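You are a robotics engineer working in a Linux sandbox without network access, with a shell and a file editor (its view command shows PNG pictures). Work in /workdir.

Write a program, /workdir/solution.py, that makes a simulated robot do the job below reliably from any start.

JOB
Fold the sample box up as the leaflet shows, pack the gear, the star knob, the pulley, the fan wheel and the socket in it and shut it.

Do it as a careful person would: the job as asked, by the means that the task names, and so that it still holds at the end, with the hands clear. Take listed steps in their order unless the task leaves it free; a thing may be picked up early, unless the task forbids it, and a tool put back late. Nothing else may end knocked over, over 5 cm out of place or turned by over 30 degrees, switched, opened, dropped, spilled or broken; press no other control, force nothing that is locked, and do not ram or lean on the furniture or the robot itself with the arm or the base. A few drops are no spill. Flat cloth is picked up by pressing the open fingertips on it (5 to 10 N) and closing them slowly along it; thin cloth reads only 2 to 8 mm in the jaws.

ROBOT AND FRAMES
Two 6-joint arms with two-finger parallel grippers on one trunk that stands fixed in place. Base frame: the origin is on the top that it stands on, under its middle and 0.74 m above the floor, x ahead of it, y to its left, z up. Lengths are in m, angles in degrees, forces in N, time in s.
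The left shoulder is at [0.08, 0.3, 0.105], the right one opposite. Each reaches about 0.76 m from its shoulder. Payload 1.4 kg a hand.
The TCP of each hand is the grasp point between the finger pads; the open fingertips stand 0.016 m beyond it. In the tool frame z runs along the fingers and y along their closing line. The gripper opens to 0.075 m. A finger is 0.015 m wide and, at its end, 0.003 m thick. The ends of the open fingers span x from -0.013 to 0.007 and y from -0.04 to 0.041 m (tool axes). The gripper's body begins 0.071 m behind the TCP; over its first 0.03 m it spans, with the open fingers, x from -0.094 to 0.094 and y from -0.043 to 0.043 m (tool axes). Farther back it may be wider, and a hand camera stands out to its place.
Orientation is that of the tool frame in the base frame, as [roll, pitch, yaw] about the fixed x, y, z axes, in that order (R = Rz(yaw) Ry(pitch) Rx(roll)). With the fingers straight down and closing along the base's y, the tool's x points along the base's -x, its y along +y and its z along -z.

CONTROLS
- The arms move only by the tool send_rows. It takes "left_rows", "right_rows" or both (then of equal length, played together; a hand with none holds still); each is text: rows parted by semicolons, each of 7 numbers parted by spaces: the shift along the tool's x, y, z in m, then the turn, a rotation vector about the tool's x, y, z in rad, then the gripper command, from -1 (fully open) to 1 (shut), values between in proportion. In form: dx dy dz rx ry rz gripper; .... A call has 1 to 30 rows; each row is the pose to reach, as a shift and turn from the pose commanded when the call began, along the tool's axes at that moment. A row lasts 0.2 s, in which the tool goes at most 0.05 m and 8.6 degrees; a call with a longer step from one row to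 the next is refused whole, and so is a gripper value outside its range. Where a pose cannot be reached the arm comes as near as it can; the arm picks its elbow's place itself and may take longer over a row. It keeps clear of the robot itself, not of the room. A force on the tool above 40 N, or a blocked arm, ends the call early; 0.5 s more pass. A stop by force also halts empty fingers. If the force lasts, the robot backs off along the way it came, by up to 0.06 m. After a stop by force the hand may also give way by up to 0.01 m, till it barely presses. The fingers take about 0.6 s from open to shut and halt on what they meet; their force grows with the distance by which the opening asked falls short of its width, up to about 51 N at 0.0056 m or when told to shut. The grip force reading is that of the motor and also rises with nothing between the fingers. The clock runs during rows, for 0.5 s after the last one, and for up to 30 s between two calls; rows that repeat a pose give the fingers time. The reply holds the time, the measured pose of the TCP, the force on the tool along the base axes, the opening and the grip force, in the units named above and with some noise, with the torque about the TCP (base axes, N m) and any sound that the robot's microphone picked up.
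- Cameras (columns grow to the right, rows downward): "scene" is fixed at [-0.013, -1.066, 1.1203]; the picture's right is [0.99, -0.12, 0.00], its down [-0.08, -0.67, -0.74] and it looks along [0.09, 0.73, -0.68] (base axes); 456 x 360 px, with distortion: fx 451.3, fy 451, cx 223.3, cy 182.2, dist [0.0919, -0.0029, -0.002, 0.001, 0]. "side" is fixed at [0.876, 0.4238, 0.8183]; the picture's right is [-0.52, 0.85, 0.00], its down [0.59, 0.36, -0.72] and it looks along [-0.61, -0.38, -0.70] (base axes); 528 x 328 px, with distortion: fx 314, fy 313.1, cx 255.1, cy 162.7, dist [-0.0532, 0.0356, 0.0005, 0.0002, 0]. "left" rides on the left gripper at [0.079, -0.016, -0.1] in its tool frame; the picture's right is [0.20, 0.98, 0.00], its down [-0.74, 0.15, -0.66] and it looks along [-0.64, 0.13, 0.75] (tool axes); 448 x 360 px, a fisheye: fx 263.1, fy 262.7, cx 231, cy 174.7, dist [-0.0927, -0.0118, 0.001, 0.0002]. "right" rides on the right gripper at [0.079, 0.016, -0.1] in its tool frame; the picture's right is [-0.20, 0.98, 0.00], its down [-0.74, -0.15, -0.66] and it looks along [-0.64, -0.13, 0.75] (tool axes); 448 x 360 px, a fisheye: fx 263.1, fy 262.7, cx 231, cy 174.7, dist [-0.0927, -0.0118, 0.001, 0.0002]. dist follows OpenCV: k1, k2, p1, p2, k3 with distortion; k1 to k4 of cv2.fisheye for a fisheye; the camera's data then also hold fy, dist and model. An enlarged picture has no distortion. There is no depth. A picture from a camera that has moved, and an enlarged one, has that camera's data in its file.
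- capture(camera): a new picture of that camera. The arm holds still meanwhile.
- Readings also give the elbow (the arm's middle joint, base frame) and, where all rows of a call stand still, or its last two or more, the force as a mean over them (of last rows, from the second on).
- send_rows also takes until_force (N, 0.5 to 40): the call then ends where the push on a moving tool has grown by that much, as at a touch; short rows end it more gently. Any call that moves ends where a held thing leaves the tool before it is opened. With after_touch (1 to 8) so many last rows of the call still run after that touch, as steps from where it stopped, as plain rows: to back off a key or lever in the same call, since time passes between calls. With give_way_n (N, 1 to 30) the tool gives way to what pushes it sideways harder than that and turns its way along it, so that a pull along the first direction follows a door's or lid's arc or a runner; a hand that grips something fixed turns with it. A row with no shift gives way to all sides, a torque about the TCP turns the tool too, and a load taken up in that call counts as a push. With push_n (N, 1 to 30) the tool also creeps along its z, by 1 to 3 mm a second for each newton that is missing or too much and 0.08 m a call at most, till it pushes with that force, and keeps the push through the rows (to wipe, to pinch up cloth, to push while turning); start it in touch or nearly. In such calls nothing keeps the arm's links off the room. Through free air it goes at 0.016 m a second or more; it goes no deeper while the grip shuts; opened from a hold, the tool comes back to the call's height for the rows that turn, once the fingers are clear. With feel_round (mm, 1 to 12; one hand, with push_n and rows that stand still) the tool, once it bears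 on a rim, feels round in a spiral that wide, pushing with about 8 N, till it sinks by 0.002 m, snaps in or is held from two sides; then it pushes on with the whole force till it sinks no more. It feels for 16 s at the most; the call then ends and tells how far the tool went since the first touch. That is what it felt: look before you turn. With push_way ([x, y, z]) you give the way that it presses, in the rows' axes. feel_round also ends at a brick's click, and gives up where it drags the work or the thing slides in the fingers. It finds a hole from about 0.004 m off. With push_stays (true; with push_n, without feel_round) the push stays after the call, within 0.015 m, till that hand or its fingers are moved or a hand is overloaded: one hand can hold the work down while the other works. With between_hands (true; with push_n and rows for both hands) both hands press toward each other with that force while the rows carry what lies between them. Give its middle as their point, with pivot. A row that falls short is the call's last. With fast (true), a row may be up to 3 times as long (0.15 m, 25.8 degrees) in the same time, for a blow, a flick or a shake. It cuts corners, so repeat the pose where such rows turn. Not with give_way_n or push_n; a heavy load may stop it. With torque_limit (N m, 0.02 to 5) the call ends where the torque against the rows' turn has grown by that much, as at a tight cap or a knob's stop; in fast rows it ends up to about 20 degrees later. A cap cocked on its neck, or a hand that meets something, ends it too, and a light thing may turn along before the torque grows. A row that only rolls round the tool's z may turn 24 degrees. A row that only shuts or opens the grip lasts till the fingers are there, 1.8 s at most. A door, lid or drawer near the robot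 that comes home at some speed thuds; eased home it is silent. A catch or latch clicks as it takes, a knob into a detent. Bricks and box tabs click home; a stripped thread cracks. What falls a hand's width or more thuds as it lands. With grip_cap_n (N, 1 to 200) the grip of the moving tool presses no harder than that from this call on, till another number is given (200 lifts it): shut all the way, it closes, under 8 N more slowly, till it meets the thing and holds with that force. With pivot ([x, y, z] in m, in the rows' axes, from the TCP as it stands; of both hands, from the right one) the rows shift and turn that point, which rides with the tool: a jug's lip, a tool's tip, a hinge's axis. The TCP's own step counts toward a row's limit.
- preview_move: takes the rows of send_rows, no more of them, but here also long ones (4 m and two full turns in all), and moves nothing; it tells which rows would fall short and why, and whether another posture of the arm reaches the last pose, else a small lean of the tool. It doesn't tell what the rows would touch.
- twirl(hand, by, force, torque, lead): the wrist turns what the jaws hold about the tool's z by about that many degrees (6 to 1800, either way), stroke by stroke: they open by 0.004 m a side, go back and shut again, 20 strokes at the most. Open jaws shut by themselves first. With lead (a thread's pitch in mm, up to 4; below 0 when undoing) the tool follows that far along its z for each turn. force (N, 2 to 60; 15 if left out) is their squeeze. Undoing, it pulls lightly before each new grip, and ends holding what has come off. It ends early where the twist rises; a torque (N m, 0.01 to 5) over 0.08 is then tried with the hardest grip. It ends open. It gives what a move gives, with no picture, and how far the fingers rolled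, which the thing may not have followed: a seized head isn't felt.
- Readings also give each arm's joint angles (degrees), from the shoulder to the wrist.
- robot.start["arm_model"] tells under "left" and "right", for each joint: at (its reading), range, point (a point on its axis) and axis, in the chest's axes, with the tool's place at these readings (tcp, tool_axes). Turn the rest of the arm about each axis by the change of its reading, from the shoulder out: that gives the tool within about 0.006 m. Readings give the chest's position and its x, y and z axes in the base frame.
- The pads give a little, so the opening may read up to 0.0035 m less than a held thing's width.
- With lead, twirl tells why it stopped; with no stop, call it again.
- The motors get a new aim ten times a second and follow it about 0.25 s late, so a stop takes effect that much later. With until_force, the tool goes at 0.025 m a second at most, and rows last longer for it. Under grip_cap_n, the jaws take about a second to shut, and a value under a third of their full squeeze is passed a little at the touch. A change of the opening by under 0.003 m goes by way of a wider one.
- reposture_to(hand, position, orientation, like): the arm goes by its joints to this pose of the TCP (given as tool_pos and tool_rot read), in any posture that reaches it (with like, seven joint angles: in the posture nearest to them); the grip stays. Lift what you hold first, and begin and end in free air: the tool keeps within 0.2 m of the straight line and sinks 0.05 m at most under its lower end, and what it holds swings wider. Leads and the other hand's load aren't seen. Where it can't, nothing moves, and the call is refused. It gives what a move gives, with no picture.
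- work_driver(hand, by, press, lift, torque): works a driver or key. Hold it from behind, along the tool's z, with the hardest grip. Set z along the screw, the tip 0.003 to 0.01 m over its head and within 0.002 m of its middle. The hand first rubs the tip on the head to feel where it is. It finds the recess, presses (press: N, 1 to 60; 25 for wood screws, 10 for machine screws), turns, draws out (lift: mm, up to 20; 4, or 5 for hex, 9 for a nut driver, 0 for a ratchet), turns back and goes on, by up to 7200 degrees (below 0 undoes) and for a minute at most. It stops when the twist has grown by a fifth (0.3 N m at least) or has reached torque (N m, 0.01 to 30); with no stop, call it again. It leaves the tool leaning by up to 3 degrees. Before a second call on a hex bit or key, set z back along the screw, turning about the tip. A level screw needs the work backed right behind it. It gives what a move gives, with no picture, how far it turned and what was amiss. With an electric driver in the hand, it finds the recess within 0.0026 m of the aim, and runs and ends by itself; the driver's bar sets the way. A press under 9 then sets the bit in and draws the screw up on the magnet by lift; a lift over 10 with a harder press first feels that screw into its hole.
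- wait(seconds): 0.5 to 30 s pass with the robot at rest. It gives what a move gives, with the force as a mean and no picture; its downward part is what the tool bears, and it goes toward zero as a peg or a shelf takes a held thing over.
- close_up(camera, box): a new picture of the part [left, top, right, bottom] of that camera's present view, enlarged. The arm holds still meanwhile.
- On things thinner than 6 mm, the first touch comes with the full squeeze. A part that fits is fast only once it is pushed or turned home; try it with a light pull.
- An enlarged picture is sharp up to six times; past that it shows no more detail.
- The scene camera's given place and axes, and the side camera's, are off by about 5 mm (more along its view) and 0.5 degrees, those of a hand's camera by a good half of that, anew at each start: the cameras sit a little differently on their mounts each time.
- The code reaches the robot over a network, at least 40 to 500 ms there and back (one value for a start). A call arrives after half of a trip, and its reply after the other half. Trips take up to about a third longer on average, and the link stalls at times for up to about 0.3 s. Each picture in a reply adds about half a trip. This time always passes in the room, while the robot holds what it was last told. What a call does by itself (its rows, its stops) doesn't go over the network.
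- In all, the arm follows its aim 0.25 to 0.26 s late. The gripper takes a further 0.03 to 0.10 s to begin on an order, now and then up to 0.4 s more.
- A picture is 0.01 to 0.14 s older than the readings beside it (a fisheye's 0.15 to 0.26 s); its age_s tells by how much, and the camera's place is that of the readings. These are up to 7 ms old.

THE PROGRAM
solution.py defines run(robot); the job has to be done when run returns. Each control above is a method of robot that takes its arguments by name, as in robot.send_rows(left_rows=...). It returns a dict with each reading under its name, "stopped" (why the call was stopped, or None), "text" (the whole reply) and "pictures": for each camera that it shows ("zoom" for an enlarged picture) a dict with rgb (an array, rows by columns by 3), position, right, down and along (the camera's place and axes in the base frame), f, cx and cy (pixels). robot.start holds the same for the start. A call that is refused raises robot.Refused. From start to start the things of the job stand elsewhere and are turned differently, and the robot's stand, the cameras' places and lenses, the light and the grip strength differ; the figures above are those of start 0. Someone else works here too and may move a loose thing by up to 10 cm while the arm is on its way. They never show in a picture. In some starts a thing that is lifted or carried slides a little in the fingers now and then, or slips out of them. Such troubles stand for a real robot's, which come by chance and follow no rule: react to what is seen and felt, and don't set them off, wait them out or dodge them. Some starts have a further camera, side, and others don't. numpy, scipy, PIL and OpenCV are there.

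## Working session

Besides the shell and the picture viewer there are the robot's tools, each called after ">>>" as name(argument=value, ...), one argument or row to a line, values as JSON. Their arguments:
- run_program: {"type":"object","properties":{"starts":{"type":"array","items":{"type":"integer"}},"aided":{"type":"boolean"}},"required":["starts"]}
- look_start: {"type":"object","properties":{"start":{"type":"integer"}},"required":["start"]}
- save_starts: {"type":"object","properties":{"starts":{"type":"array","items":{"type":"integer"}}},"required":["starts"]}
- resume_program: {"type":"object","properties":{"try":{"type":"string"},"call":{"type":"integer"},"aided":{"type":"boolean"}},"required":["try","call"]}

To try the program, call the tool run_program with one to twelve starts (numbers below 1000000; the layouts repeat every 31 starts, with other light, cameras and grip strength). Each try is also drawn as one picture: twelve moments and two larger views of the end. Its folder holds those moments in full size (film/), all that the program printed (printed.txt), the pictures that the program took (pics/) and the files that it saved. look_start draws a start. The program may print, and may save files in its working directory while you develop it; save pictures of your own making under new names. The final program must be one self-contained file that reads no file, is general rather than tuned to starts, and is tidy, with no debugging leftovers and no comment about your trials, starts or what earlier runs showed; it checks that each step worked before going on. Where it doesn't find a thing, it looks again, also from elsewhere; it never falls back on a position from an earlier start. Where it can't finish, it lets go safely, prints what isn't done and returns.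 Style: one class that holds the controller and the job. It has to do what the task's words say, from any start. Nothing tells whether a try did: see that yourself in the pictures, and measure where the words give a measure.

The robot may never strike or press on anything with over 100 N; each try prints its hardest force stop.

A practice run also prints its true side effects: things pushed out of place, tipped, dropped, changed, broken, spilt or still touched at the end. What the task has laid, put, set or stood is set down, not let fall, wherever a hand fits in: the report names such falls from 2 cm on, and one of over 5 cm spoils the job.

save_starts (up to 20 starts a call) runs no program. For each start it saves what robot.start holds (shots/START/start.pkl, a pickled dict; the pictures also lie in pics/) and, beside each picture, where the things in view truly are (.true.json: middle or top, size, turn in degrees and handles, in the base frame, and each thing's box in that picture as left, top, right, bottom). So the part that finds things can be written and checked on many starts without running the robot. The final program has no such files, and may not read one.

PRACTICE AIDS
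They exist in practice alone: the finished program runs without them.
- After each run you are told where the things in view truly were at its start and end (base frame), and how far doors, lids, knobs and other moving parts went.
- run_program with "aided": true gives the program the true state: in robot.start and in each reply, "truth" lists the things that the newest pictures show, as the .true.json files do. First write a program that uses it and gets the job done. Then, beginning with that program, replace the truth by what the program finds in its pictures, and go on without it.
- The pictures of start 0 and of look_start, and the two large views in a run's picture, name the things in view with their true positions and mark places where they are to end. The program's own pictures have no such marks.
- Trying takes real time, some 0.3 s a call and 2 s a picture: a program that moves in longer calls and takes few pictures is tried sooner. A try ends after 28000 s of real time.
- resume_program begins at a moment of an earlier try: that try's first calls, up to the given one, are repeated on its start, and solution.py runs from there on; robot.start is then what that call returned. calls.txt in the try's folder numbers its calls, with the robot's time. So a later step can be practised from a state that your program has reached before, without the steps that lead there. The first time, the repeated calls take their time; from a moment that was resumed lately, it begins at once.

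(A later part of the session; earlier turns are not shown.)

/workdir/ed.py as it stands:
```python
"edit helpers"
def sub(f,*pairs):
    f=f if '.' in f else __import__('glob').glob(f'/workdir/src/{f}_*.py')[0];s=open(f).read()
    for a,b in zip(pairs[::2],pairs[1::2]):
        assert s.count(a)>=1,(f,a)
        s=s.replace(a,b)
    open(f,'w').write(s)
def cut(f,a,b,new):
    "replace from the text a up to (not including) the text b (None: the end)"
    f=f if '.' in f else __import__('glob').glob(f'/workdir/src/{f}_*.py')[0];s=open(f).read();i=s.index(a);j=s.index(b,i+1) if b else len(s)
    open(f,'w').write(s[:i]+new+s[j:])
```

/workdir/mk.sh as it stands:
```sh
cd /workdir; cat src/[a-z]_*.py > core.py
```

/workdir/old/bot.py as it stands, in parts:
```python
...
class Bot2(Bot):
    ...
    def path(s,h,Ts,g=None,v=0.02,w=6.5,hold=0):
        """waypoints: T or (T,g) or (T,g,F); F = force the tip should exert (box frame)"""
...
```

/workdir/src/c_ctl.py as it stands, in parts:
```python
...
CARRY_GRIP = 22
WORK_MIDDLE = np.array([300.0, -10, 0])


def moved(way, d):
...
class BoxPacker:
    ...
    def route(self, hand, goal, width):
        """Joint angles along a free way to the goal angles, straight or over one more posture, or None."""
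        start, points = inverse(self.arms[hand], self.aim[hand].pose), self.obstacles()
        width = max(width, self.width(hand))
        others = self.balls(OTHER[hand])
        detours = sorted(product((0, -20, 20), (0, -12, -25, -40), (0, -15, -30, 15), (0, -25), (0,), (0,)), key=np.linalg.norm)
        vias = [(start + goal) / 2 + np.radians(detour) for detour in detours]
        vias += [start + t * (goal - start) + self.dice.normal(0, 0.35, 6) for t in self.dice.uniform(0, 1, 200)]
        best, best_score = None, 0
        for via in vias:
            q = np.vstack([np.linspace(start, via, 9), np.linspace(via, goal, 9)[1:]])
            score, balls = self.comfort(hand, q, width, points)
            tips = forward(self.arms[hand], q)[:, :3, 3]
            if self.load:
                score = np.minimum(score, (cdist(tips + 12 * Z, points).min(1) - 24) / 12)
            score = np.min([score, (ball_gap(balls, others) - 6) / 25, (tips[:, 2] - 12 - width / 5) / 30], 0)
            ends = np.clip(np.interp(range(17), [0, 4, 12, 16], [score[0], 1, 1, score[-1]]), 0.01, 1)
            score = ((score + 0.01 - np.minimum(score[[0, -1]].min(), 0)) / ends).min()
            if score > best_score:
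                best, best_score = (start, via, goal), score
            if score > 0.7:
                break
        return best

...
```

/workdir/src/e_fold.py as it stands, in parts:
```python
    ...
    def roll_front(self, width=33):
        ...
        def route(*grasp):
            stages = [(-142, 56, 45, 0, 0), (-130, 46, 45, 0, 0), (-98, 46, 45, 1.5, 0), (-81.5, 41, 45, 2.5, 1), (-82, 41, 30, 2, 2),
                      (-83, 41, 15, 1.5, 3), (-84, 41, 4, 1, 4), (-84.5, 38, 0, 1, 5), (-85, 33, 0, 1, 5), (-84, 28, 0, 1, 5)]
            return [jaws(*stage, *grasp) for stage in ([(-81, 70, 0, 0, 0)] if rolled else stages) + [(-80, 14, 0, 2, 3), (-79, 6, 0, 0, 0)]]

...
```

```bash
cd /workdir && cat src/b_see.py; cat off.py t31.py
```

```text
# ---------------------------------------------------------------- seeing

View = namedtuple('View', 'picture pose colour card shade range')
Part = namedtuple('Part', 'place yaw')
Edges = namedtuple('Edges', 'points across owner outer')

NAMES = list(PANELS)
PLAN_CORNER = np.array([-140, -180])


def blank_plan():
    """The flat blank, a pixel a millimetre, with each panel's number."""
    plan = np.full((490, 280), 255, np.uint8)
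    for number, p in enumerate(PANELS.values()):
        cv2.fillPoly(plan, [np.int32(np.round(p.outline[:, :2] - PLAN_CORNER))], number)
    return plan


def blank_rims():
    """Points along the panels' edges in the flat blank: rows of place, outward direction and panel number."""
    rows = []
    for number, p in enumerate(PANELS.values()):
        for a, b in zip(p.outline, np.roll(p.outline, -1, 0)):
            count = int(np.linalg.norm(b - a) / 6)
            rows += [(*(a + (b - a) * (k + 0.5) / count), *cross(unit(b - a), Z), number) for k in range(count)]
    return np.array(rows)


PLAN, RIMS = blank_plan(), blank_rims()
SWINGS = np.array([[other in family(name) and not (name == 'floor' and other in family('back wall')) for name in NAMES]
                   for other in NAMES])


def camera_pose(picture):
    axes = np.array([picture[axis] for axis in ('right', 'down', 'along')], float).T
    return pose(from_rotvec(to_rotvec(axes)), np.multiply(picture['position'], 1000))


def grey_of(rgb):
    """The logarithmic colour cast of a picture that is mostly grey."""
    logs = np.log(cv2.GaussianBlur(np.float32(rgb), (0, 0), 1) + 4).reshape(-1, 3)
    cast = logs - logs.mean(1, keepdims=True)
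    return np.median(cast[(logs[:, 1] > np.median(logs[:, 1])) & (np.abs(cast[:, 0] - cast[:, 2]) < 0.4)], 0)


def ramp(values, low, high):
    return np.clip((values - low) / (high - low), 0, 1)


def make_view(picture, camera, grey, robot_balls):
    """A picture with its colours, its card-coloured parts and, for each pixel, how far one can see past the robot."""
    colour = np.log(cv2.GaussianBlur(np.float32(picture['rgb']), (0, 0), 0.8) + 4) - np.float32(grey)
    warmth, redness = colour[..., 0] - colour[..., 2], colour[..., 0] - colour[..., 1]
    card = ramp(warmth, 0.13, 0.40) * ramp(redness - 0.6 * warmth, 0.12, 0.02) * ramp(redness, -0.05, 0.03)
    view = View(picture, camera, colour, card, colour[..., :2].mean(-1), np.zeros_like(card))
    view.range[4:-4, 4:-4] = np.inf
    rows, columns = np.indices(card.shape)
    view.range[np.hypot(columns - picture['cx'], rows - picture['cy']) > 0.9 * picture['f']] = 0
    distance = np.linalg.norm(robot_balls[:, :3] - camera[:3, 3], axis=1)
    for (u, v), far, radius in zip(pixels(view, robot_balls[:, :3]), distance, robot_balls[:, 3]):
        size = 1.08 * picture['f'] * radius / far
        if far > radius + 30:
            part = np.s_[max(0, int(v - size)):max(0, int(v + size) + 1), max(0, int(u - size)):max(0, int(u + size) + 1)]
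            covered = np.hypot(columns[part] - u, rows[part] - v) < size
            view.range[part][covered] = np.minimum(view.range[part][covered], far - radius / 2)
    return view


def pixels(view, points):
    """Where points of the base frame show in a view."""
    lens = view.picture
    x, y, z = np.moveaxis(apply(inv(view.pose), points), -1, 0)
    k = lens.get('dist', np.zeros(5))
    if lens.get('model') == 'fisheye':
        radius = np.hypot(x, y) + 1e-9
        angle = np.arctan2(radius, z)
        scale = angle * np.polyval([*k[::-1], 1], np.minimum(angle, 1.1) ** 2) / radius
        x, y = x * scale, y * scale
    else:
        x, y = x / np.maximum(z, 1), y / np.maximum(z, 1)
        square = np.minimum(x * x + y * y, 1.2)
        scale = np.polyval([k[4], k[1], k[0], 1], square) + 2 * (k[2] * y + k[3] * x)
        x, y = x * scale + k[3] * square, y * scale + k[2] * square
    return np.stack([lens['cx'] + lens['f'] * x, lens['cy'] + lens.get('fy', lens['f']) * y], -1)


def lookup(image, uv):
    """The image's values at pixel positions; NaN outside it."""
    return map_coordinates(image, [uv[..., 1], uv[..., 0]], order=1, cval=np.nan)


def in_sight(view, points):
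    """Which points lie in the picture and are not hidden by the robot."""
    uv = pixels(view, points)
    return np.linalg.norm(points - view.pose[:3, 3], axis=-1) < map_coordinates(view.range, [uv[..., 1], uv[..., 0]], order=0)


def ground_grid(middle, radius, spacing, height=0.0):
    """A square of points on a level plane; the first index runs along x."""
    span = np.arange(-radius, radius, spacing)
    return np.stack(np.meshgrid(middle[0] + span, middle[1] + span, [height], indexing='ij'), -1)[:, :, 0]


def seen(view, image, points):
    """An image's values at points of the base frame; NaN where they are out of sight."""
    return np.where(in_sight(view, points), lookup(image, pixels(view, points)), np.nan)


def card_depth(poses, eye, points):
    """How far behind each point its line of sight first meets the card; infinite if it doesn't."""
    eyes = np.einsum('kji,kj->ki', poses[:, :3, :3], eye - poses[:, :3, 3])[:, None]
    rays = unit(points - eye) @ poses[:, :3, :3]
    length = (CARD / 2 - eyes[..., 2]) / (rays[..., 2] + 1e-9)
    spots = eyes[..., :2] + length[..., None] * rays[..., :2] - PLAN_CORNER
    column, row = np.moveaxis(np.clip(spots + 0.5, 0, np.array(PLAN.shape[::-1]) - 1).astype(int), -1, 0)
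    hit = (PLAN[row, column] == np.arange(len(poses))[:, None]) & (length > 0)
    return np.where(hit, length, np.inf).min(0) - np.linalg.norm(points - eye, axis=1)


def placed(box, folds):
    """All panels' poses in the base frame."""
    return box @ np.array(list(panel_poses(folds).values()))


def visible_edges(view, poses, names=NAMES):
    """The card's edges that a view should show: outer ones against the background, the others against card behind."""
    rims = RIMS[np.isin(RIMS[:, 6], [NAMES.index(name) for name in names])]
    owner, eye = rims[:, 6].astype(int), view.pose[:3, 3]
    R = poses[owner, :3, :3]
    points, outward = (R @ rims[:, :3, None])[..., 0] + poses[owner, :3, 3], (R @ rims[:, 3:6, None])[..., 0]
    across = np.cross(unit(points - eye), np.cross(R[..., 2], outward))
    endwise = np.linalg.norm(across, axis=1) < 0.3
    across = unit(across) * np.where((across * outward).sum(1) < 0, -1, 1)[:, None]
    points = points + across * CARD / 2 * np.abs((across * R[..., 2]).sum(1, keepdims=True))
    behind = card_depth(poses, eye, points + 4 * across)
    keep = ~endwise & (behind > 9) & (card_depth(poses, eye, points - 2 * across) > -7) & in_sight(view, points)
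    return Edges(points[keep], across[keep], owner[keep], np.isinf(behind[keep]))


def find_edges(view, edges, reach):
    """How far from where it is expected each edge shows, within reach, and how clearly (0 to 1)."""
    uv = pixels(view, edges.points)
    step = pixels(view, edges.points + edges.across) - uv
    spacing = max(0.5, 0.5 / np.median(np.linalg.norm(step, axis=1))) if len(uv) else 1
    offsets = np.arange(-int(reach / spacing) - 5, int(reach / spacing) + 6) * spacing
    line = uv[:, None] + offsets[:, None] * step[:, None]
    card, shade = lookup(view.card, line), lookup(view.shade, line)
    inner = np.abs(shade[:, :-6] - shade[:, 6:]) / 0.5 * np.minimum(card[:, :-6], card[:, 6:])
    contrast = np.nan_to_num(np.where(edges.outer[:, None], card[:, :-6] - card[:, 6:], inner))
    contrast = (contrast[:, :-2] + 2 * contrast[:, 1:-1] + contrast[:, 2:]) / 4
    offsets = offsets[4:-4]
    peak = 1 + (np.minimum(contrast, 0.8 + contrast / 5) * (1 - 0.3 * np.abs(offsets) / offsets[-1]))[:, 1:-1].argmax(1)
    before, at, after = (contrast[np.arange(len(peak)), peak + k] for k in (-1, 0, 1))
    between = np.clip((after - before) / 2 / np.maximum(2 * at - before - after, 1e-3), -1, 1)
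    return offsets[peak] + between * spacing, ramp(at, 0.15, 0.55)


def robust_step(jacobian, misses, weights, prior, pull, scale):
    """A least-squares step that heeds outliers little, and its information matrix."""
    step = np.zeros(len(prior))
    for _ in range(4):
        trust = weights / (1 + ((misses - jacobian @ step) / scale) ** 2) ** 2
        information = jacobian.T @ (jacobian * trust[:, None])
        step = np.linalg.solve(information + np.diag(prior ** -2.0), jacobian.T @ (trust * misses) + pull / prior ** 2)
    return step, information


def blank_edges(view, blank):
    return visible_edges(view, placed(blank, FLAT))


def finger_edges(view, hand):
    """The outline of the open fingers, as the hand's own camera sees it."""
    points, across = [], []
    for side, (k, count) in product((1, -1), ((0, 8), (1, 3), (3, 8))):
        a, b = apply(hand, (FINGER_OUTLINE[k:k + 2] + OPEN / 2 * Y) * (1, side, 1))
        points.append(np.linspace(a, b, count + 2)[1:-1])
        across.append(side * unit(np.cross(b - a, points[-1] - view.pose[:3, 3])))
    return Edges(np.vstack(points), np.vstack(across), None, np.ones(len(np.vstack(points)), bool))


def fit_outline(view, edges_of, thing, reaches):
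    """The pose in space at which a thing's outline fits a view, how sure that is, and how many of its points fit."""
    for reach in reaches:
        edges = edges_of(view, thing)
        misses, clear = find_edges(view, edges, reach)
        points, across = apply(inv(thing), edges.points), edges.across @ thing[:3, :3]
        step, information = robust_step(np.c_[across, np.cross(points, across)], misses, clear * edges.outer,
                                        np.repeat([30, 0.15], 3) / reach, np.zeros(6), max(0.8, reach / 3))
        thing = thing @ nudge(step)
    return thing, information, (clear * edges.outer * (np.abs(misses) < 1.5)).sum()


def fit_box(views, box, folds, slack, reaches=(9, 6, 4, 3)):
    """The box's pose and folds that fit the views, each fold within about its slack, and the share of outline that fits."""
    folds, moved_by = dict(folds), np.zeros(3 + len(NAMES))
    prior = np.array([15, 15, 6] + [slack[name] for name in NAMES])
    for reach in reaches:
        poses = placed(box, folds)
        found = [(edges := visible_edges(view, poses)) + find_edges(view, edges, reach) for view in views]
        points, across, owner, outer, misses, clear = (np.concatenate(column) for column in zip(*found))
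        hinges = np.array([apply(T, p.hinge) for T, p in zip(poses, PANELS.values())])
        axes = np.array([T[:3, :3] @ cross(p.out, Z) for T, p in zip(poses, PANELS.values())])
        swings = (np.cross(points[:, None] - hinges, across[:, None]) * axes).sum(-1) * SWINGS[owner]
        turns = np.radians(np.c_[np.cross(points - box[:3, 3], across)[:, 2], swings])
        step, _ = robust_step(np.c_[across[:, :2], turns], misses, clear * np.where(outer, 0.5, 0.15), prior, -moved_by,
                              max(1.2, reach / 2.5))
        moved_by += step
        box = flat_pose(*(box[:2, 3] + step[:2]), bearing(box[:, 0]) + step[2])
        folds = {name: angle + change for (name, angle), change in zip(folds.items(), step[3:])}
        folds['back wall'] += step[3]
    return box, folds, (clear * (np.abs(misses) < 2.2))[outer].sum() / (outer.sum() + 10)


def evidence(views, box, folds, names):
    """How well the views bear out these panels' places: above 0 speaks for them."""
    poses, total = placed(box, folds), 0
    dots = np.vstack([apply(poses[NAMES.index(name)], DOTS[name][::2]) for name in names])
    for view in views:
        edges = visible_edges(view, poses, names)
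        total += ((find_edges(view, edges, 1.5)[1] - 0.35) * np.where(edges.outer, 1, 0.6)).sum()
        total -= np.nansum(1 - seen(view, view.card, dots)) / 2
    return total


def likely_poses(views, folds, middle, radius, yaws):
    """Poses around a middle at which the box would cover the most card in the views, best first."""
    poses = panel_poses(folds)
    dots = np.vstack([apply(poses[name], DOTS[name][::6]) for name in PANELS])
    grid, count, scores = ground_grid(middle, radius + 400, 4), int(radius / 2), 0
    for view in views:
        ground = np.nan_to_num(seen(view, view.card, grid) - 0.5)
        eye, sums = view.pose[:3, 3], []
        for yaw in yaws:
            points = apply(flat_pose(*middle[:2], yaw), dots)
            shadows = eye + (points - eye) * eye[2] / (eye[2] - points[:, 2:])
            cells = np.clip((shadows[:, :2] - middle[:2] + 402) / 4, 0, len(grid) - count).astype(int)
            sums.append(sum(ground[i:i + count, j:j + count] for i, j in cells))
        scores = scores + np.array(sums)
    peaks = np.argwhere(scores == maximum_filter(scores, (3, 7, 7)))
    return [flat_pose(middle[0] - radius + 4 * i, middle[1] - radius + 4 * j, yaws[k])
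            for k, i, j in sorted(peaks, key=lambda peak: -scores[tuple(peak)])[:4]]


def find_blank(views):
    """The pose of the flat blank, from the view that shows it best."""
    fits = [fit_box([view], guess, FLAT, dict.fromkeys(PANELS, 0.1), (22, 16, 11, 7, 5, 3))
            for view, first in product(views, (0, 180))
            for guess in likely_poses([view], FLAT, (270, 0), 280, np.arange(first, first + 180, 4))[:3]]
    return max(fits, key=lambda fit: fit[2])[0]


def find_table_edge(views, box):
    """The outward direction of the table's edge in front of the box, and its distance from the robot."""
    bearings, distances = bearing(-box[:, 1]) + np.arange(-50, 51), np.arange(80, 400, 2.0)
    grid = ground_grid(box[:3, 3], 450, 2)
    shades = [np.where(np.abs(seen(view, view.colour[..., 0] - view.colour[..., 2], grid)) < 0.22,
                       seen(view, view.shade, grid), np.nan) for view in views]
    scores = np.zeros((len(bearings), len(distances)))
    for row, angle in zip(scores, bearings):
        lines = distances[:, None, None] * heading(angle) + np.arange(-350, 350, 5)[:, None] * heading(angle + 90)
        i, j = np.moveaxis(np.clip(lines[..., :2] / 2 + 225.5, 0, 449).astype(int), -1, 0)
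        for shade in shades:
            cut = shade[i, j]
            row[2:-2] += np.clip(np.nan_to_num(cut[:-4] - cut[4:]), -0.1, 0.25).sum(1)
    i, j = np.unravel_index(gaussian_filter(scores, (0.5, 1)).argmax(), scores.shape)
    return heading(bearings[i]), distances[j] + heading(bearings[i]) @ box[:3, 3]


def find_board(views):
    """The corners of the green board, or None."""
    grid = ground_grid((330, 100), 600, 3, BOARD_HEIGHT)
    greens = [seen(view, np.float32(view.colour[..., 1] - view.colour[..., ::2].max(-1) > 0.06)
                   * (view.colour[..., 1] - view.colour[..., 0] > 0.22), grid) for view in views]
    green = cv2.morphologyEx(np.uint8(mean_of(greens) > 0.5), cv2.MORPH_OPEN, np.ones((3, 3)))
    count, labels, stats, _ = cv2.connectedComponentsWithStats(cv2.dilate(green, np.ones((9, 9))))
    if count < 2 or stats[1:, 4].max() < 1500:
        return None
    points = grid[(labels == 1 + stats[1:, 4].argmax()) & (green > 0)]
    return cv2.boxPoints(cv2.minAreaRect(np.float32(points[:, :2])))


def mean_of(images):
    """The mean of the images where they have values; 0 where none has."""
    return np.nansum(images, 0) / np.maximum(1, np.isfinite(images).sum(0))


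def likeness(view, name):
    """An image that is higher by about 1 on a part than around it."""
    red, green, blue = np.moveaxis(view.colour, -1, 0)
    tint = np.ptp(view.colour, axis=-1)
    if name == 'gear':
        return 1.4 * view.shade - tint
    if name == 'star knob':
        return -0.7 * view.shade - 1.5 * tint
    if name == 'pulley':
        return ramp(red - green, 0.33, 0.45) * ramp(green - blue, 0.2, 0.3)
    if name == 'socket':
        return ramp(red - green, 0.4, 0.75) * ramp(green - blue, 0.35, 0.2)
    return ramp(blue - green, 0.15, 0.35)


def find_part(views, name, middle, radius, spacing):
    """The likeliest place of a part near a middle (at its height), the bearing of its length, and how clearly it shows."""
    grid = ground_grid(middle, radius + 40, spacing, middle[2] + PART_HEIGHT * (0.4 if name in ('gear', 'star knob') else 0.5))
    images, scores = [seen(view, likeness(view, name), grid) for view in views], []

    def patch_mean(image, size):
        disc = cv2.getStructuringElement(cv2.MORPH_ELLIPSE, (2 * round(size / spacing) + 1,) * 2).astype(np.float32)
        total, count = (cv2.filter2D(np.float32(part), -1, disc, borderType=cv2.BORDER_CONSTANT)
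                        for part in (np.nan_to_num(image), np.isfinite(image)))
        return np.where(count > 0.8 * disc.sum(), total / np.maximum(count, 1), np.nan)

    for image in images:
        ring = [np.roll(patch_mean(image, 5), np.int32(np.round(30 / spacing * heading(a)[:2])), (0, 1)) for a in range(0, 360, 45)]
        ring = np.sort(np.nan_to_num(ring, nan=-np.inf), 0)
        scores.append(np.where(np.isfinite(ring[2]), patch_mean(image, 19) - ring[-2], np.nan))
    score = mean_of(scores) * (np.hypot(*np.moveaxis(grid - middle, -1, 0)[:2]) < radius)
    top = grid[np.unravel_index(score.argmax(), score.shape)]
    near = np.linalg.norm(grid - top, axis=-1) < 29
    image = mean_of(images)[near]
    weights = ramp(image, *np.percentile(image, (25, 75)) + (0, 1e-6)) > 0.5
    points = grid[near][weights | ~weights.any()][:, :2]
    return Part(np.r_[points.mean(0), middle[2]], bearing(np.linalg.eigh(np.cov(points.T))[1][:, 1])), score.max()
"offline access to a logged run"
from devbot import *
import glob
from PIL import Image
class Run:
    def __init__(s,name):
        s.dir=f'/workdir/runs/{name}';L=pickle.load(open(s.dir+'/log.pkl','rb'));s.calls={l['n']:l for l in L['calls']};s.looks=L['looks']
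        fs=sorted((f for f in glob.glob(s.dir+'/pics/*.png') if '/000_' not in f),key=lambda f:int(os.path.basename(f).split('_')[0]));ns=[n for n,l in s.calls.items() if n and l['pics']];s.files=dict(zip(ns[::-1],fs[::-1]))
    def picture(s,n,cam=None):
        l=s.calls[n];cam=cam or list(l['pics'])[0];f=s.files[n] if n else f'{s.dir}/pics/000_{cam}.png';assert cam in f
        return {**l['pics'][cam],'rgb':np.array(Image.open(f).convert('RGB'))}
    def bot(s,n=None,state=None):
        b=Dev.__new__(Dev);b.log=[];b.seen={};b.restore(state or s.calls[n]['state'])
        if not hasattr(b,'arms'): b.arms=dict(NOMINAL);r=b.reading;b.reading=s.calls[0]['r'];b.first_postures={h:b.joints(h) for h in HANDS};b.reading=r
        return b
    def view(s,b,n):
        l=s.calls[n];b.reading=l['r'];return b.view_of(l['camera'],s.picture(n))
    def shots(s,a,z): return [n for n in range(a+1,z+1) if s.calls[n]['control'] in('capture','close_up')]
    def truth(s,a,z):
        T={}
        for n in s.shots(a,z): T.update({t['name']:t for t in s.calls[n]['truth'] or []})
        return T
def draw(view,poses,scale=2,reach=4,img=None):
    im=cv2.resize(view.picture['rgb'] if img is None else img,None,fx=scale,fy=scale,interpolation=cv2.INTER_CUBIC)
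    dark=cv2.resize(np.uint8(view.range<np.inf),None,fx=scale,fy=scale,interpolation=cv2.INTER_NEAREST)>0;im[dark]=im[dark]*.7+(0,0,40)
    e=visible_edges(view,poses);m,c=find_edges(view,e,reach)
    for p,k,o,d in zip(pixels(view,e.points),c,e.outer,m):
        cv2.circle(im,tuple(int(x) for x in (p+.5)*scale-.5),1,((0,255,0) if o else (0,255,255)) if k>.5 and abs(d)<2.2 else (255,0,0) if o else (255,0,255),-1)
    return im
def sheet(ims,cols,out,size=(448,360)):
    ims=[cv2.resize(i,size,interpolation=cv2.INTER_AREA) for i in ims];ims+=[ims[0]*0]*(-len(ims)%cols)
    Image.fromarray(np.vstack([np.hstack(ims[i:i+cols]) for i in range(0,len(ims),cols)])).save(out)
from off import *
import re
R=Run('053_start2');b=R.bot(465);q0=b.joints('left');b2=R.bot(466);q1=b2.joints('left');b.aim['left']=Way(forward(b.arms['left'],q0))
st=b.route('left',q1,66);q=np.vstack([np.linspace(st[0],st[1],9),np.linspace(st[1],st[2],9)[1:]])
print(b.comfort('left',q,66,b.obstacles())[0],hand_gap(forward(b.arms['left'],q),66,b.obstacles()))
res={}
for name in sys.argv[1:]:
    R=Run(name)
    for m in re.finditer(r'^(\d+) spot ([a-z ]+) True',open(R.dir+'/dev.txt').read(),re.M):
        n,part=int(m[1]),m[2];b=R.bot(n);v=R.view(b,n);T={t['name']:t for t in R.calls[n]['truth']}
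        if part not in T or R.calls[n]['camera'] not in HANDS: continue
        c=np.array(T[part]['centre'])*1e3;c[2]-=9;d=c-v.pose[:3,3];u=unit(d*(1,1,0));tan=np.hypot(*d[:2])/(-d[2]-9)
        p=find_part([v],part,c,20,1.5)[0];e=p.place-c
        res.setdefault(part,[]).append((e@u,e@cross(Z,u),tan,e@u/tan))
for k,v in res.items(): print(k,*[np.array(x) for x in v],'mean dz %.1f'%np.mean(np.array(v)[:,3]))
```

```bash
cd /workdir && cp -r src src_v3 && cat > /tmp/e1.py <<'EOF'
import sys;sys.path.insert(0,'/workdir')
from ed import *
sub('e',"""            stages = [(-142, 56, 45, 0, 0), (-130, 46, 45, 0, 0), (-98, 46, 45, 1.5, 0), (-81.5, 41, 45, 2.5, 1), (-82, 41, 30, 2, 2),
                      (-83, 41, 15, 1.5, 3), (-84, 41, 4, 1, 4), (-84.5, 38, 0, 1, 5), (-85, 33, 0, 1, 5), (-84, 28, 0, 1, 5)]
""","""            stages = [(-142, 54, 45, 0, 0), (-130, 40, 45, 0, 0), (-98, 38, 45, 1.5, 0.5), (-81.5, 37.5, 45, 2.5, 1), (-83.5, 37.5, 30, 1, 2),
                      (-85, 37.5, 15, 0.5, 3), (-86.5, 37.5, 4, 0, 4), (-87, 34, 0, 0, 5), (-86.5, 30, 0, 0.5, 5), (-84, 25, 0, 1, 5)]
""")
sub('c',"""        vias += [start + t * (goal - start) + self.dice.normal(0, 0.35, 6) for t in self.dice.uniform(0, 1, 200)]
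""","""        vias += [start + t * (goal - start) + detour for t, detour in zip(np.arange(len(DETOURS)) % 9 / 8, DETOURS)]
""","""WORK_MIDDLE = np.array([300.0, -10, 0])
""","""WORK_MIDDLE = np.array([300.0, -10, 0])
DETOURS = np.random.default_rng(0).normal(0, 0.35, (240, 6))
""")
EOF
python3 /tmp/e1.py; sh mk.sh; grep -n "roll\|upright\|down\|shut" runs/053_start2/dev.txt | head -30;  grep -n "roll\|upright\|down\|shut" runs/053_start3/dev.txt | head -30; cat runs/053_start0/dev.txt; cat runs/053_start0/calls.txt | tail -5
```

```text
67:213 upright r at [0.6 -71 54] lag [-0.6 -0.7 0.5] F [-1.9 1.1 0.9] w 32.9 fw=84 lfe=94 rfe=95 wt=59
68:215 roll r at [0.6 -66 52] lag [-0.6 -3.0 -0.8] F [-0.5 -2.8 1.0] w 33.1 fw=88 iw=4 lfe=101 rfe=102 rs=81 wt=65
69:217 roll r at [1.2 -63 47] lag [-1.2 -4.4 0.4] F [-3.1 -1.4 3.6] w 33.1 fw=91 iw=7 lfe=103 rs=86 wt=77
70:219 roll r at [0.9 -64 44] lag [-0.9 -3.9 -0.3] F [0.5 -1.1 5.0] w 33.1 lfe=99 rfe=99 rs=89 wt=87
71:221 roll r at [1.1 -65 39] lag [-1.1 -3.2 0.5] F [-1.9 -1.1 4.1] w 33.1 iw=11 lfe=92 rfe=90 wt=97
72:223 roll r at [1.0 -65 35] lag [-1.0 -3.7 -0.6] F [0.3 -0.9 8.5] w 33.1 iw=18 lfe=90
73:225 roll r at [0.2 -62 29] lag [-0.2 -5.7 0.7] F [2.0 -0.3 5.6] w 32.9 iw=26
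74:227 down r at [1.5 -62 9.4] lag [-1.5 -0.1 -1.8] F [-0.6 -0.1 2.5] w 33.5 iw=47
75:229 shut r at [1.6 -74 8.7] lag [-1.6 2.0 -1.2] F [3.5 -0.3 6.2] w 8.3 iw=106 wt=73
79:== MARK 237 roll the inner wall home t=383 cpu=15
239:== MARK 648 shut the lid t=979 cpu=41
66:213 upright r at [0.5 -69 59] lag [-0.5 -2.9 -4.2] F [-3.4 0.9 3.8] w 33.1 fw=86 lfe=94 rfe=92
67:215 roll r at [0.7 -62 56] lag [-0.7 -6.6 -4.1] F [0.8 -2.5 5.0] w 33.1 fw=90 iw=3 lfe=101 rfe=99 wt=56
68:217 roll r at [1.1 -61 50] lag [-1.1 -7.0 -3.1] F [3.2 -1.6 7.9] w 33.0 iw=6 rs=84 wt=69
69:219 roll r at [1.3 -63 46] lag [-1.3 -4.7 -2.4] F [-3.5 0.1 7.0] w 33.0 fw=87 lfe=94 rfe=93 rs=87 wt=85
70:221 roll r at [1.2 -65 43] lag [-1.2 -3.2 -3.8] F [-3.3 -0.8 13.1] w 32.9 fw=83 iw=8 lfe=89 rfe=89 wt=92
71:223 roll r at [0.8 -66 42] lag [-0.8 -2.2 -7.3] F [-2.0 0.2 23] w 32.8 fw=81 rs=89 wt=95
73:roll the inner wall home: the inner wall is caught on the ears
79:244 upright r at [0.9 -69 59] lag [-0.9 -3.2 -4.4] F [0.3 -0.6 3.0] w 32.8 fw=87 lfe=93 rfe=92 rs=82
80:246 roll r at [1.3 -63 55] lag [-1.3 -5.9 -3.7] F [-2.6 -1.2 5.4] w 32.7 fw=89 lfe=96 rfe=96 wt=55
81:248 roll r at [1.6 -61 50] lag [-1.6 -6.5 -3.2] F [1.0 -0.9 8.9] w 33.0 iw=10 rfe=98 rs=84 wt=67
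82:250 roll r at [1.9 -64 46] lag [-1.9 -4.0 -2.2] F [-2.9 0.1 6.7] w 32.7 fw=85 iw=11 lfe=92 rfe=92 rs=87 wt=82
83:252 roll r at [1.7 -65 43] lag [-1.7 -2.8 -3.8] F [0.8 -0.3 16.2] w 32.6 fw=83 iw=14 lfe=89 rfe=89 wt=88
84:254 roll r at [1.3 -66 42] lag [-1.3 -2.9 -7.4] F [-1.9 1.2 24] w 32.6 
86:roll the inner wall home: the inner wall is caught on the ears
92:275 upright r at [1.5 -69 60] lag [-1.5 -3.4 -4.8] F [-2.3 -0.9 3.0] w 32.3 fw=87 lfe=93 rfe=92 rs=82
93:277 roll r at [2.1 -63 55] lag [-2.1 -5.8 -3.9] F [-0.0 -2.5 3.8] w 32.3 fw=89 lfe=96 rfe=96 wt=55
94:279 roll r at [2.2 -61 50] lag [-2.2 -6.2 -2.8] F [-1.5 -1.9 5.3] w 32.3 iw=10 rfe=97 rs=84 wt=67
95:281 roll r at [2.3 -64 46] lag [-2.3 -3.4 -2.3] F [-3.5 -0.5 7.5] w 32.3 fw=85 iw=11 lfe=91 rfe=91 rs=87 wt=83
96:283 roll r at [2.3 -65 43] lag [-2.3 -3.0 -3.8] F [-2.8 -0.8 13.1] w 32.6 fw=83 iw=14 lfe=89 rfe=89 wt=88
97:285 roll r at [2.0 -66 42] lag [-2.0 -2.7 -7.6] F [-2.5 1.1 24] w 32.6 
99:roll the inner wall home: the inner wall is caught on the ears
105:306 upright r at [1.0 -69 59] lag [-1.0 -3.3 -4.3] F [-2.6 0.2 2.9] w 33.0 fw=87 lfe=92 rfe=92 rs=82 wt=49
106:308 roll r at [1.4 -63 55] lag [-1.4 -5.7 -3.6] F [-3.3 -0.6 4.1] w 33.0 fw=89 lfe=96 rfe=96 wt=55
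107:310 roll r at [1.5 -61 50] lag [-1.5 -7.1 -3.0] F [2.7 -1.0 8.2] w 33.0 iw=10 lfe=99 rfe=99 rs=84 wt=66
108:312 roll r at [1.5 -63 46] lag [-1.5 -4.4 -2.0] F [-2.6 -0.7 7.0] w 33.0 fw=86 iw=11 lfe=92 rfe=92 rs=87 wt=82
109:314 roll r at [1.6 -65 43] lag [-1.6 -2.8 -3.8] F [-2.3 -0.2 12.9] w 33.0 fw=83 iw=13 lfe=89 rfe=89 wt=88
110:316 roll r at [1.3 -65 42] lag [-1.3 -3.5 -7.7] F [-1.9 0.1 24] w 32.9 
112:roll the inner wall home: the inner wall is caught on the ears
118:337 upright r at [-19.7 -68 59] lag [-0.3 -3.8 -4.2] F [-1.8 -1.5 3.8] w 32.8 fw=88 lfe=93 ls=81 rfe=93 rs=82 wt=49
119:339 roll r at [-19.5 -62 55] lag [-0.5 -6.6 -3.9] F [1.4 -3.8 6.8] w 32.9 fw=91 lfe=97 rfe=97 wt=53
TROUBLE no free way for the left arm
end n 16 t 22 real 33 cpu 1
12 17.5 s capture
13 19.7 s send_rows
14 19.8 s capture
15 22.4 s send_rows
16 22.5 s capture
```

```bash
cd /workdir && cat runs/053_start5/dev.txt | cut -c1-170
```

```text
42 calibration 20 [2.5 3.5 1.7 2.0 1.5 1.5 2.1 2.0 3.2 1.0 2.1 2.0 0.8 2.1 2.0 1.4 1.9 3.8 1.7 1.6 4.9 1.7] prior 4.9 2.8 
survey box [0.9 -1.1] 0.1  edge -44 330 at [265 68] 36 ['scene', 'side']
  offsets (array([0.3, 0.6, 0.1, -0.1, 2.2, -0.3]), array([0.9, -2.8, -0.9])) (array([0.2, 0.5, -0.1, 0.6, 0.7, -1.8]), array([3.8, 0.0, -1.2]))
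  board [2.4 0.6] g [4.6 -1.6] sk [1.6 0.0] p [3.0 0.7] fw [2.9 0.3] s [2.4 1.3] yaw -0
== MARK 46 survey t=68 cpu=8
  plan rs m1.00: l (-1, 0, 28) 
50 look  | err box [0.4 -1.4] 0.1  share 0.84 cpu 0.1
55 nip 64.8 63.4 9.9 
60 nip 64.7 56.6 8.5 
65 look rs=22 | err box [0.4 -1.6] 0.0 rs-4 share 0.93 cpu 0.2
  plan rs rfe rbe m0.85: l (-1, 12, 18, 0) | r (180, 15, 95) [-40 0.0]
70 look  | err box [1.5 -1.5] 0.2  share 0.89 cpu 0.1
75 look  | err box [1.2 -1.5] 0.2 rs-3 share 0.83 cpu 0.1
  holder r z -0.9 lean 14 F [-2.2 -2.0 19.6]
81 over l at [61 0.8 24] lag [-1.9 -0.8 -0.1] F [4.0 -1.5 10.2] w 0.1 rbe=-9 rfe=-9 rs=139
86 look rbe=0 rfe=0 rs=83 | err box [1.4 -1.5] 0.3  share 0.90 cpu 0.2
== MARK 86 fold the right side t=131 cpu=9
86 station [265 68] 35 merit 0.94 
  plan ls m1.00: l (1, 0, 28) 
92 look  | err box [1.0 -1.5] 0.2 rs+4 share 0.93 cpu 0.1
97 nip 65.8 44.4 0.1 
102 nip 66.7 58.5 8.8 
107 look ls=21 | err box [1.4 -1.7] 0.3 ls-6 rs+4 share 0.89 cpu 0.2
  plan ls lfe lbe m0.65: r (1, 12, 18, -22) | l (135, 15, 0) [40 30]
111 look  | err box [0.9 -1.8] 0.2 rs+4 ls-7 share 0.83 cpu 0.1
116 look  | err box [1.4 -1.2] 0.2 rs+5 ls-5 share 0.86 cpu 0.1
  holder l z 1.2 lean 15 F [0.8 1.0 21]
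121 over r at [-61 -25 23] lag [3.4 3.1 1.8] F [-7.7 -3.4 10.7] w 0.0 lbe=-20 lfe=-20 ls=143
126 look lbe=-11 lfe=-11 ls=86 | err box [0.3 -1.2] 0.1 rs+4 ls+3 lbe+4 share 0.91 cpu 0.2
== MARK 126 fold the left side t=198 cpu=10
126 station [305 -15.3] 46 merit 0.90 
  plan  m1.00: r ('left side', 0, -1, 0) 
132 look  | err box [0.3 -1.6] -0.1 ls+3 share 0.92 cpu 0.1
135 pinch r at [-86 -1.1 23] lag [-0.7 1.0 -0.3] F [4.2 3.4 3.1] w 2.3 ls=89
141 look moved [0.2 3.9] -0 ls=86 | err box [0.3 -1.6] 0.2 ls+4 rs+4 share 0.89 cpu 0.1
  plan rfe m0.60: l (180, 0.5, 18, -15) | r (225, 15, 95) [-45 55]
145 look  | err box [0.4 -1.6] 0.2 ls+3 share 0.86 cpu 0.1
150 look  | err box [0.3 -1.8] 0.3 ls+5 share 0.85 cpu 0.1
  holder r z 0.1 lean 14 F [-0.7 -2.6 21]
152 over l at [62 -53 20.0] lag [-5.1 -0.6 0.6] F [0.1 -3.0 1.1] w 0.2 rfe=144
157 look rfe=81 rs=79 | err box [0.4 -1.4] 0.2 ls+4 share 0.79 cpu 0.2
== MARK 157 fold the right front ear t=242 cpu=12
  plan lfe m1.00: r (120, 0, 28, 0) | l (135, 15, -95) [45 55]
163 look  | err box [0.1 -1.8] 0.2 ls+4 share 0.78 cpu 0.1
168 look  | err box [0.5 -1.7] 0.2 rs+3 ls+4 share 0.85 cpu 0.1
  holder l z 0.3 lean 14 F [-1.7 1.9 20]
170 over r at [-60 -51 14.9] lag [4.3 -1.4 0.5] F [0.1 -1.3 0.0] w 0.0 lfe=139
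175 look lfe=79 ls=84 | err box [0.3 -1.5] 0.2 rs+3 ls+3 share 0.85 cpu 0.2
== MARK 175 fold the left front ear t=272 cpu=13
  plan wt iw m0.80: r (-1, 30, 0) | l (180, 30, -95) [0.0 50]
181 look  | err box [0.3 -1.5] 0.1 ls+3 rs+3 share 0.80 cpu 0.1
186 look  | err box [0.3 -1.5] 0.1 ls+4 rs+4 share 0.85 cpu 0.1
  holder l z -2.1 lean 29 F [-3.7 1.1 17.5]
189 bend r at [0.8 -119 8.6] lag [-0.8 2.2 -0.7] F [3.7 -3.7 3.4] w 10.0 iw=10 wt=100
193 look iw=2 wt=50 | err box [0.2 -1.8] -0.1 ls+3 share 0.88 cpu 0.2
== MARK 193 crease the inner wall t=294 cpu=14
  plan fw m0.80: r (-1, 30, 0) | l stay [-0.2 50]
197 look  | err box [0.2 -1.5] -0.0 ls+4 rs+3 share 0.82 cpu 0.1
  holder l z -2.1 lean 29 F [-4.0 2.2 17.9]
202 lift r at [-0.2 -78 36] lag [0.2 -0.7 3.7] F [0.5 -4.5 -0.5] w 0.0 fw=91 lfe=97 ls=81 rfe=98 wt=46
206 look fw=48 lfe=79 | err box [0.3 -1.3] -0.1 ls+4 rs+3 share 0.81 cpu 0.3
== MARK 206 raise the front wall t=308 cpu=15
  plan ls rs lfe rfe fw wt iw m0.80: r (-1, 30, 0) | l stay [-0.2 50]
210 look  | err box [0.2 -1.4] -0.0 ls+4 rs+3 share 0.85 cpu 0.1
  holder l z -1.9 lean 29 F [-2.9 2.4 17.3]
214 upright r at [0.2 -71 56] lag [-0.2 -1.2 -0.9] F [-2.4 0.0 0.8] w 32.9 fw=85 lfe=92 rfe=93 wt=56
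216 roll r at [0.6 -65 53] lag [-0.6 -3.8 -1.1] F [1.6 -1.6 1.9] w 32.9 fw=89 iw=4 lfe=98 rfe=100 rs=82 wt=65
218 roll r at [0.9 -63 49] lag [-0.9 -4.7 -1.7] F [-1.8 0.7 3.5] w 32.9 fw=90 iw=6 lfe=100 rfe=103 rs=85 wt=75
220 roll r at [1.1 -63 45] lag [-1.1 -4.4 -0.9] F [-2.3 -0.4 4.9] w 32.9 iw=8 lfe=98 rfe=100 rs=89 wt=87
222 roll r at [1.0 -64 39] lag [-1.0 -3.5 0.3] F [3.1 -1.6 6.1] w 32.9 iw=12 lfe=92 rfe=93 wt=98
224 roll r at [0.8 -65 36] lag [-0.8 -3.4 -1.6] F [0.6 -0.4 9.7] w 32.9 iw=19
226 roll r at [1.0 -64 30] lag [-1.0 -4.0 -0.8] F [-0.1 1.1 7.8] w 33.1 iw=28 rfe=91
228 down r at [1.6 -61 10.9] lag [-1.6 -1.2 -3.3] F [0.3 0.3 4.4] w 33.3 iw=47 lfe=90 rfe=90
230 shut r at [1.9 -73 11.1] lag [-1.9 1.2 -3.5] F [-4.8 0.2 2.2] w 8.6 iw=107 wt=73
  >> 233 heard: click, click
234 press r at [-3.4 -71 46] lag [3.4 -0.8 3.9] F [-1.4 -0.1 23] w 0.0 iw=88 wt=90
238 look fw=89 | err box [0.5 -1.5] 0.1  share 0.83 cpu 0.1
== MARK 238 roll the inner wall home t=338 cpu=15
238 station [369 -77] 46 merit 0.28 
238 station [348 -99] 46 merit 0.28 
238 station [390 -56] 46 merit 0.50 
  plan  m1.00: r ('left side', 0, 1, 0) 
244 look ls=89 | err box [0.4 -1.2] 0.1  share 0.79 cpu 0.1
247 pinch r at [-86 -1.2 23] lag [-0.4 0.9 -0.2] F [0.1 -0.4 0.3] w 2.3 
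253 look moved [-0.1 3.0] -0  | err box [0.3 -1.2] -0.1  share 0.74 cpu 0.1
  plan lbe m0.85: r (270, 0, 28, -15) | l (135, 15, -50) [50 20]
258 look  | err box [0.4 -1.0] -0.1  share 0.78 cpu 0.1
263 look  | err box [0.9 -0.7] 0.0  share 0.87 cpu 0.1
  holder l z -0.4 lean 14 F [-0.5 0.5 22]
265 over r at [-66 44 16.1] lag [4.5 1.6 -0.1] F [3.1 1.9 0.3] w 0.0 lbe=150
270 look lbe=85 | err box [1.1 -0.7] -0.0  share 0.87 cpu 0.2
== MARK 270 fold the left back ear t=393 cpu=24
  plan rbe m0.21: l (60, 0.5, 28, -15) | r (225, 15, -50) [-50 20]
276 look  | err box [0.8 -0.8] -0.1  share 0.79 cpu 0.1
281 look  | err box [0.1 -1.3] -0.2  share 0.88 cpu 0.1
  holder r z 0.9 lean 15 F [0.6 -2.8 18.7]
283 over l at [50 57 17.6] lag [-6.0 0.7 0.4] F [-1.2 6.9 1.3] w 0.2 rbe=148
288 look rbe=85 | err box [0.7 -1.1] 0.0  share 0.84 cpu 0.2
== MARK 288 fold the right back ear t=424 cpu=25
  plan f bw m0.72: r (62, -1, 42, 0) | l (160, 44, -95) [0.0 110]
294 look  | err box [0.5 -1.2] 0.1  share 0.71 cpu 0.1
299 look  | err box [0.6 -0.9] -0.2  share 0.77 cpu 0.1
  holder l z -2.4 lean 44 F [-1.9 1.7 16.2]
302 lift r at [0.3 -43 70] lag [-0.3 -2.2 -2.5] F [1.4 -4.5 -1.4] w 0.0 bw=32 f=32
304 lift r at [-0.2 4.9 119] lag [0.2 -1.1 0.2] F [1.3 -3.8 -0.3] w 0.0 bw=60 f=60 rbe=87
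306 lift r at [-0.4 78 140] lag [0.4 -1.0 0.1] F [1.2 -3.8 0.2] w 0.0 bw=93 f=93 lbe=90 rbe=90
311 look bw=42 f=42 lbe=85 rbe=85 | err box [0.4 -0.5] -0.2  share 0.65 cpu 0.3
== MARK 311 fold the back wall t=455 cpu=25
  plan llw m1.00: l (1, 0, 28) 
317 look  | err box [0.5 0.9] 0.1  share 0.72 cpu 0.1
322 nip 66.7 64.0 12.3 
327 nip 68.3 52.7 5.6 
333 look bw=39 f=39 llw=31 | err box [0.8 -0.3] 0.3  share 0.64 cpu 0.2
== MARK 333 lift the left lid wing t=487 cpu=26
  plan rlw m1.00: l (-1, 0, 28) 
338 look  | err box [-1.1 -0.6] -0.2  share 0.75 cpu 0.1
343 nip 66.3 49.4 0.0 
348 nip 67.8 56.8 7.7 
354 look moved [3.0 0.6] 1 rlw=28 | err box [-0.1 -1.1] -0.2 rlw-5 share 0.72 cpu 0.2
== MARK 354 lift the right lid wing t=513 cpu=26
  plan lf m0.76: l (-1, 0, 28) 
359 look  | err box [0.2 0.3] -0.2 rlw-5 share 0.67 cpu 0.2
364 nip 62.5 59.3 8.4 
369 nip 61.3 47.5 3.1 
375 look moved [-0.6 -10.7] -0 bw=37 f=37 lf=30 | err box [0.5 0.6] -0.1 llw-3 share 0.71 cpu 0.2
== MARK 375 lift the lid flap t=541 cpu=27
  plan llw m0.93: r (1, 12, 0, -22) | l (135, 15, 50) [40 225]
380 look  | err box [0.9 0.5] -0.0 rlw-4 share 0.69 cpu 0.1
385 look  | err box [0.6 -0.3] -0.2 rlw-5 llw-3 share 0.77 cpu 0.1
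  holder l z 0.4 lean 15 F [-0.8 1.4 17.7]
390 over r at [-58 181 10.8] lag [0.5 1.2 2.2] F [-4.8 -0.9 1.4] w 0.0 llw=159
395 look llw=92 | err box [0.9 -0.7] 0.2 rlw-5 share 0.85 cpu 0.2
== MARK 395 fold the left lid wing t=566 cpu=28
  plan rlw m0.93: l (-1, 12, 0, 22) | r (135, 15, 50) [-40 195]
401 look  | err box [2.2 -0.6] 0.3 rlw-4 share 0.82 cpu 0.1
406 look  | err box [3.0 -0.9] 0.7  share 0.80 cpu 0.1
  holder r z -0.0 lean 15 F [0.2 -0.8 17.6]
413 over l at [60 182 11.9] lag [-1.9 -0.1 1.1] F [2.0 -0.6 3.5] w 0.1 moved [-3.0 0.9] -1 rlw=154
418 look moved [-3.0 0.9] -1 rlw=88 | err box [1.5 -0.9] 0.3 lbe+3 share 0.81 cpu 0.2
== MARK 418 fold the right lid wing t=599 cpu=28
  plan lf m0.93: l (1, 12, 0, -22) | r (225, 15, 0) [0.0 155]
424 look  | err box [1.6 -0.8] 0.5 lbe+3 share 0.83 cpu 0.1
429 look  | err box [0.7 -0.7] -0.0 lbe+3 llw-3 share 0.84 cpu 0.1
  holder r z 0.5 lean 15 F [0.3 0.3 22]
434 over l at [-22 263 28] lag [0.2 -0.5 0.0] F [-1.1 1.1 1.9] w 0.1 lf=96
439 look lf=53 | err box [0.9 -0.6] 0.0 lbe+4 llw-4 share 0.84 cpu 0.2
== MARK 439 fold the lid flap t=629 cpu=29
439 station [310 -25] 0 merit 1.05 
  plan  m0.85: l ('left side', 0, 1, -15) 
445 look  | err box [0.9 0.4] 0.2  share 0.76 cpu 0.1
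448 pinch l at [-85 28 64] lag [-1.4 -0.9 0.2] F [-0.1 0.1 1.0] w 2.7 
454 look f=0 | err box [2.6 0.2] 0.2  share 0.80 cpu 0.1
  plan  m1.20: l (np.float64(168.60137728769712), 12) 
457 look moved [-2.7 -0.2] -0  | err box [1.7 0.1] 0.2 lf+6 share 0.86 cpu 0.1
458 spot gear True g [6.5 -0.3] in box [143 252] z [0.008, 0.026] tilt 0
461 picked l at [149 252 12.4] lag [0.8 -0.1 -0.7] F [-0.0 -0.3 -0.3] w 38.0 
465 put l at [-46 33 7.9] lag [0.4 0.2 -0.7] F [0.3 1.2 0.5] w 38.0 
468 spot gear True g [6.4 0.6] in box [-51 33] z [0.003, 0.021] tilt 0
471 look  | err box [1.7 -0.2] 0.2  share 0.84 cpu 0.1
== MARK 471 pack the gear t=671 cpu=31
  plan  m1.21: l (np.float64(182.86823803438173), 12) 
474 look  | err box [1.7 0.1] 0.2 lf+6 share 0.83 cpu 0.1
475 spot star knob True sk [4.1 2.1] in box [216 284] z [0.008, 0.026] tilt 0
478 picked l at [220 286 12.5] lag [-0.1 0.1 -0.8] F [-0.3 0.1 -0.4] w 37.1 
482 put l at [46 33 8.4] lag [0.2 0.1 -1.2] F [-0.2 0.3 1.4] w 37.1 
485 spot star knob True sk [4.8 -0.2] in box [41 33] z [0.003, 0.021] tilt 0
488 look  | err box [1.6 -0.3] 0.2  share 0.84 cpu 0.1
== MARK 488 pack the star knob t=689 cpu=31
  plan  m1.04: l (np.float64(-146.15481765817486), 0) 
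491 look  | err box [1.7 0.1] 0.1 lf+6 share 0.85 cpu 0.1
492 spot pulley True p [2.3 3.9] in box [112 324] z [0.008, 0.026] tilt 0
495 picked l at [113 327 10.9] lag [1.3 0.2 -0.4] F [0.3 -0.3 1.0] w 38.3 
499 put l at [-47 -28 7.4] lag [0.9 -0.7 -1.4] F [-0.5 0.2 1.3] w 38.3 
502 spot pulley True p [2.3 0.8] in box [-50 -29] z [0.003, 0.021] tilt 0
505 look  | err box [1.7 0.2] 0.2  share 0.87 cpu 0.1
== MARK 505 pack the pulley t=708 cpu=31
  plan  m1.02: l (np.float64(161.39384120054976), 24) 
508 look  | err box [1.8 0.2] 0.1 lf+6 share 0.87 cpu 0.1
509 spot fan wheel True fw [6.1 0.9] in box [185 355] z [0.008, 0.026] tilt 0
512 picked l at [191 356 13.4] lag [1.0 -0.4 -0.4] F [-1.7 -1.1 0.0] w 39.1 
516 put l at [44 -29 10.3] lag [1.6 -0.0 -1.8] F [-0.6 0.6 1.4] w 39.1 
519 spot fan wheel True fw [7.0 -1.5] in box [39 -28] z [0.003, 0.021] tilt 0
522 look  | err box [1.7 -0.3] 0.1  share 0.87 cpu 0.1
== MARK 522 pack the fan wheel t=727 cpu=32
  plan  m1.24: l (np.float64(113.42372645033683), 12) 
526 look  | err box [2.0 0.3] 0.0 lf+6 share 0.82 cpu 0.1
527 spot socket True s [2.6 -1.4] yaw -13 in box [80 396] z [0.008, 0.026] tilt 0
530 picked l at [82 395 11.8] lag [1.0 -0.2 -0.0] F [-0.1 -0.5 0.1] w 40.0 
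534 put l at [-0.8 1.6 8.6] lag [0.8 0.4 -1.3] F [0.3 0.5 1.4] w 39.5 
537 spot socket True s [6.5 -5.4] yaw -4 in box [-4.2 7.5] z [0.003, 0.021] tilt 0
540 look  | err box [1.7 0.1] 0.1  share 0.81 cpu 0.1
== MARK 540 pack the socket t=747 cpu=32
540 station [313 -26] 0 merit 1.00 
  plan bw l lf m0.90: l (-1, 15, 0) | r (-1, 0, 0) [0.0 -72]
545 look  | err box [1.7 0.2] 0.4 lf+6 share 0.87 cpu 0.1
550 look  | err box [1.6 -0.1] 0.3 lf+6 share 0.80 cpu 0.1
  holder r z 46.6 lean 45 F [-1.0 -0.4 10.5]
552 rise l at [-1.7 96 165] lag [1.7 -0.7 0.1] F [-1.0 1.2 -0.4] w 0.0 l=4
554 over l at [-1.8 82 129] lag [1.8 2.0 -2.9] F [0.6 2.1 2.4] w 0.0 
556 over l at [-1.7 87 72] lag [1.7 2.3 -3.6] F [-0.9 0.1 1.9] w 44.7 bw=90 lbe=89 rbe=89
558 over l at [-3.2 64 62] lag [3.2 3.0 -6.9] F [-1.5 10.2 7.4] w 49.7 lbe=91 l=32
560 over l at [-2.5 60 56] lag [2.5 3.7 -4.1] F [-0.2 2.5 1.4] w 47.6 l=47 rbe=91
562 over l at [-2.8 57 51] lag [2.8 4.7 -2.4] F [0.6 3.7 3.3] w 46.2 moved [-1.7 -2.2] -0 l=63
564 relax l at [-0.8 59 49] lag [0.8 2.1 -0.6] F [-1.8 0.1 2.5] w 46.2 moved [-1.7 -2.2] -0 l=64
568 look rbe=90 | err box [1.4 0.1] 0.2 lbe-4 rbe-6 share 0.90 cpu 0.1
570 tuck r at [-1.0 -75 90] lag [1.0 1.2 -0.7] F [-0.2 -0.7 1.8] w 0.0 lbe=89 l=67 lf=60
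572 tuck r at [-1.3 -70 79] lag [1.3 1.0 2.0] F [-1.0 -2.7 2.0] w 0.0 bw=85 l=73 lf=72
574 tuck r at [-1.1 -61 75] lag [1.1 -0.5 2.6] F [-0.7 -3.8 0.9] w 0.0 lf=93
576 tuck r at [-1.3 -55 74] lag [1.3 -3.0 -0.7] F [0.5 -4.3 1.0] w 0.0 lf=110
578 tuck r at [-2.3 -54 64] lag [2.3 -5.9 -3.0] F [0.1 -2.4 0.2] w 0.0 
580 tuck r at [-2.3 -56 53] lag [2.3 -7.1 -4.7] F [-2.3 -2.0 1.8] w 0.0 moved [-1.0 2.9] -0 l=77 lf=107
582 clasp l at [-2.3 56 45] lag [2.3 3.1 -2.3] F [-1.6 7.2 6.9] w 42.7 bw=90 lf=123
584 free r at [-2.3 -53 83] lag [2.3 0.6 -0.8] F [-1.9 -0.8 -0.6] w 0.0 moved [-1.1 -3.7] -0 bw=88 l=81 lf=94
586 press r at [-0.5 -55 45] lag [0.5 3.2 2.1] F [-0.7 1.1 1.6] w 0.0 moved [-1.1 -4.1] -0 l=93 lf=86
592 look moved [-1.1 -4.1] -0  | err box [1.7 0.0] 0.3 l-3 lbe-4 share 0.77 cpu 0.3
== MARK 592 shut the lid t=796 cpu=34
DONE
end n 594 t 802 real 1542 cpu 34
```

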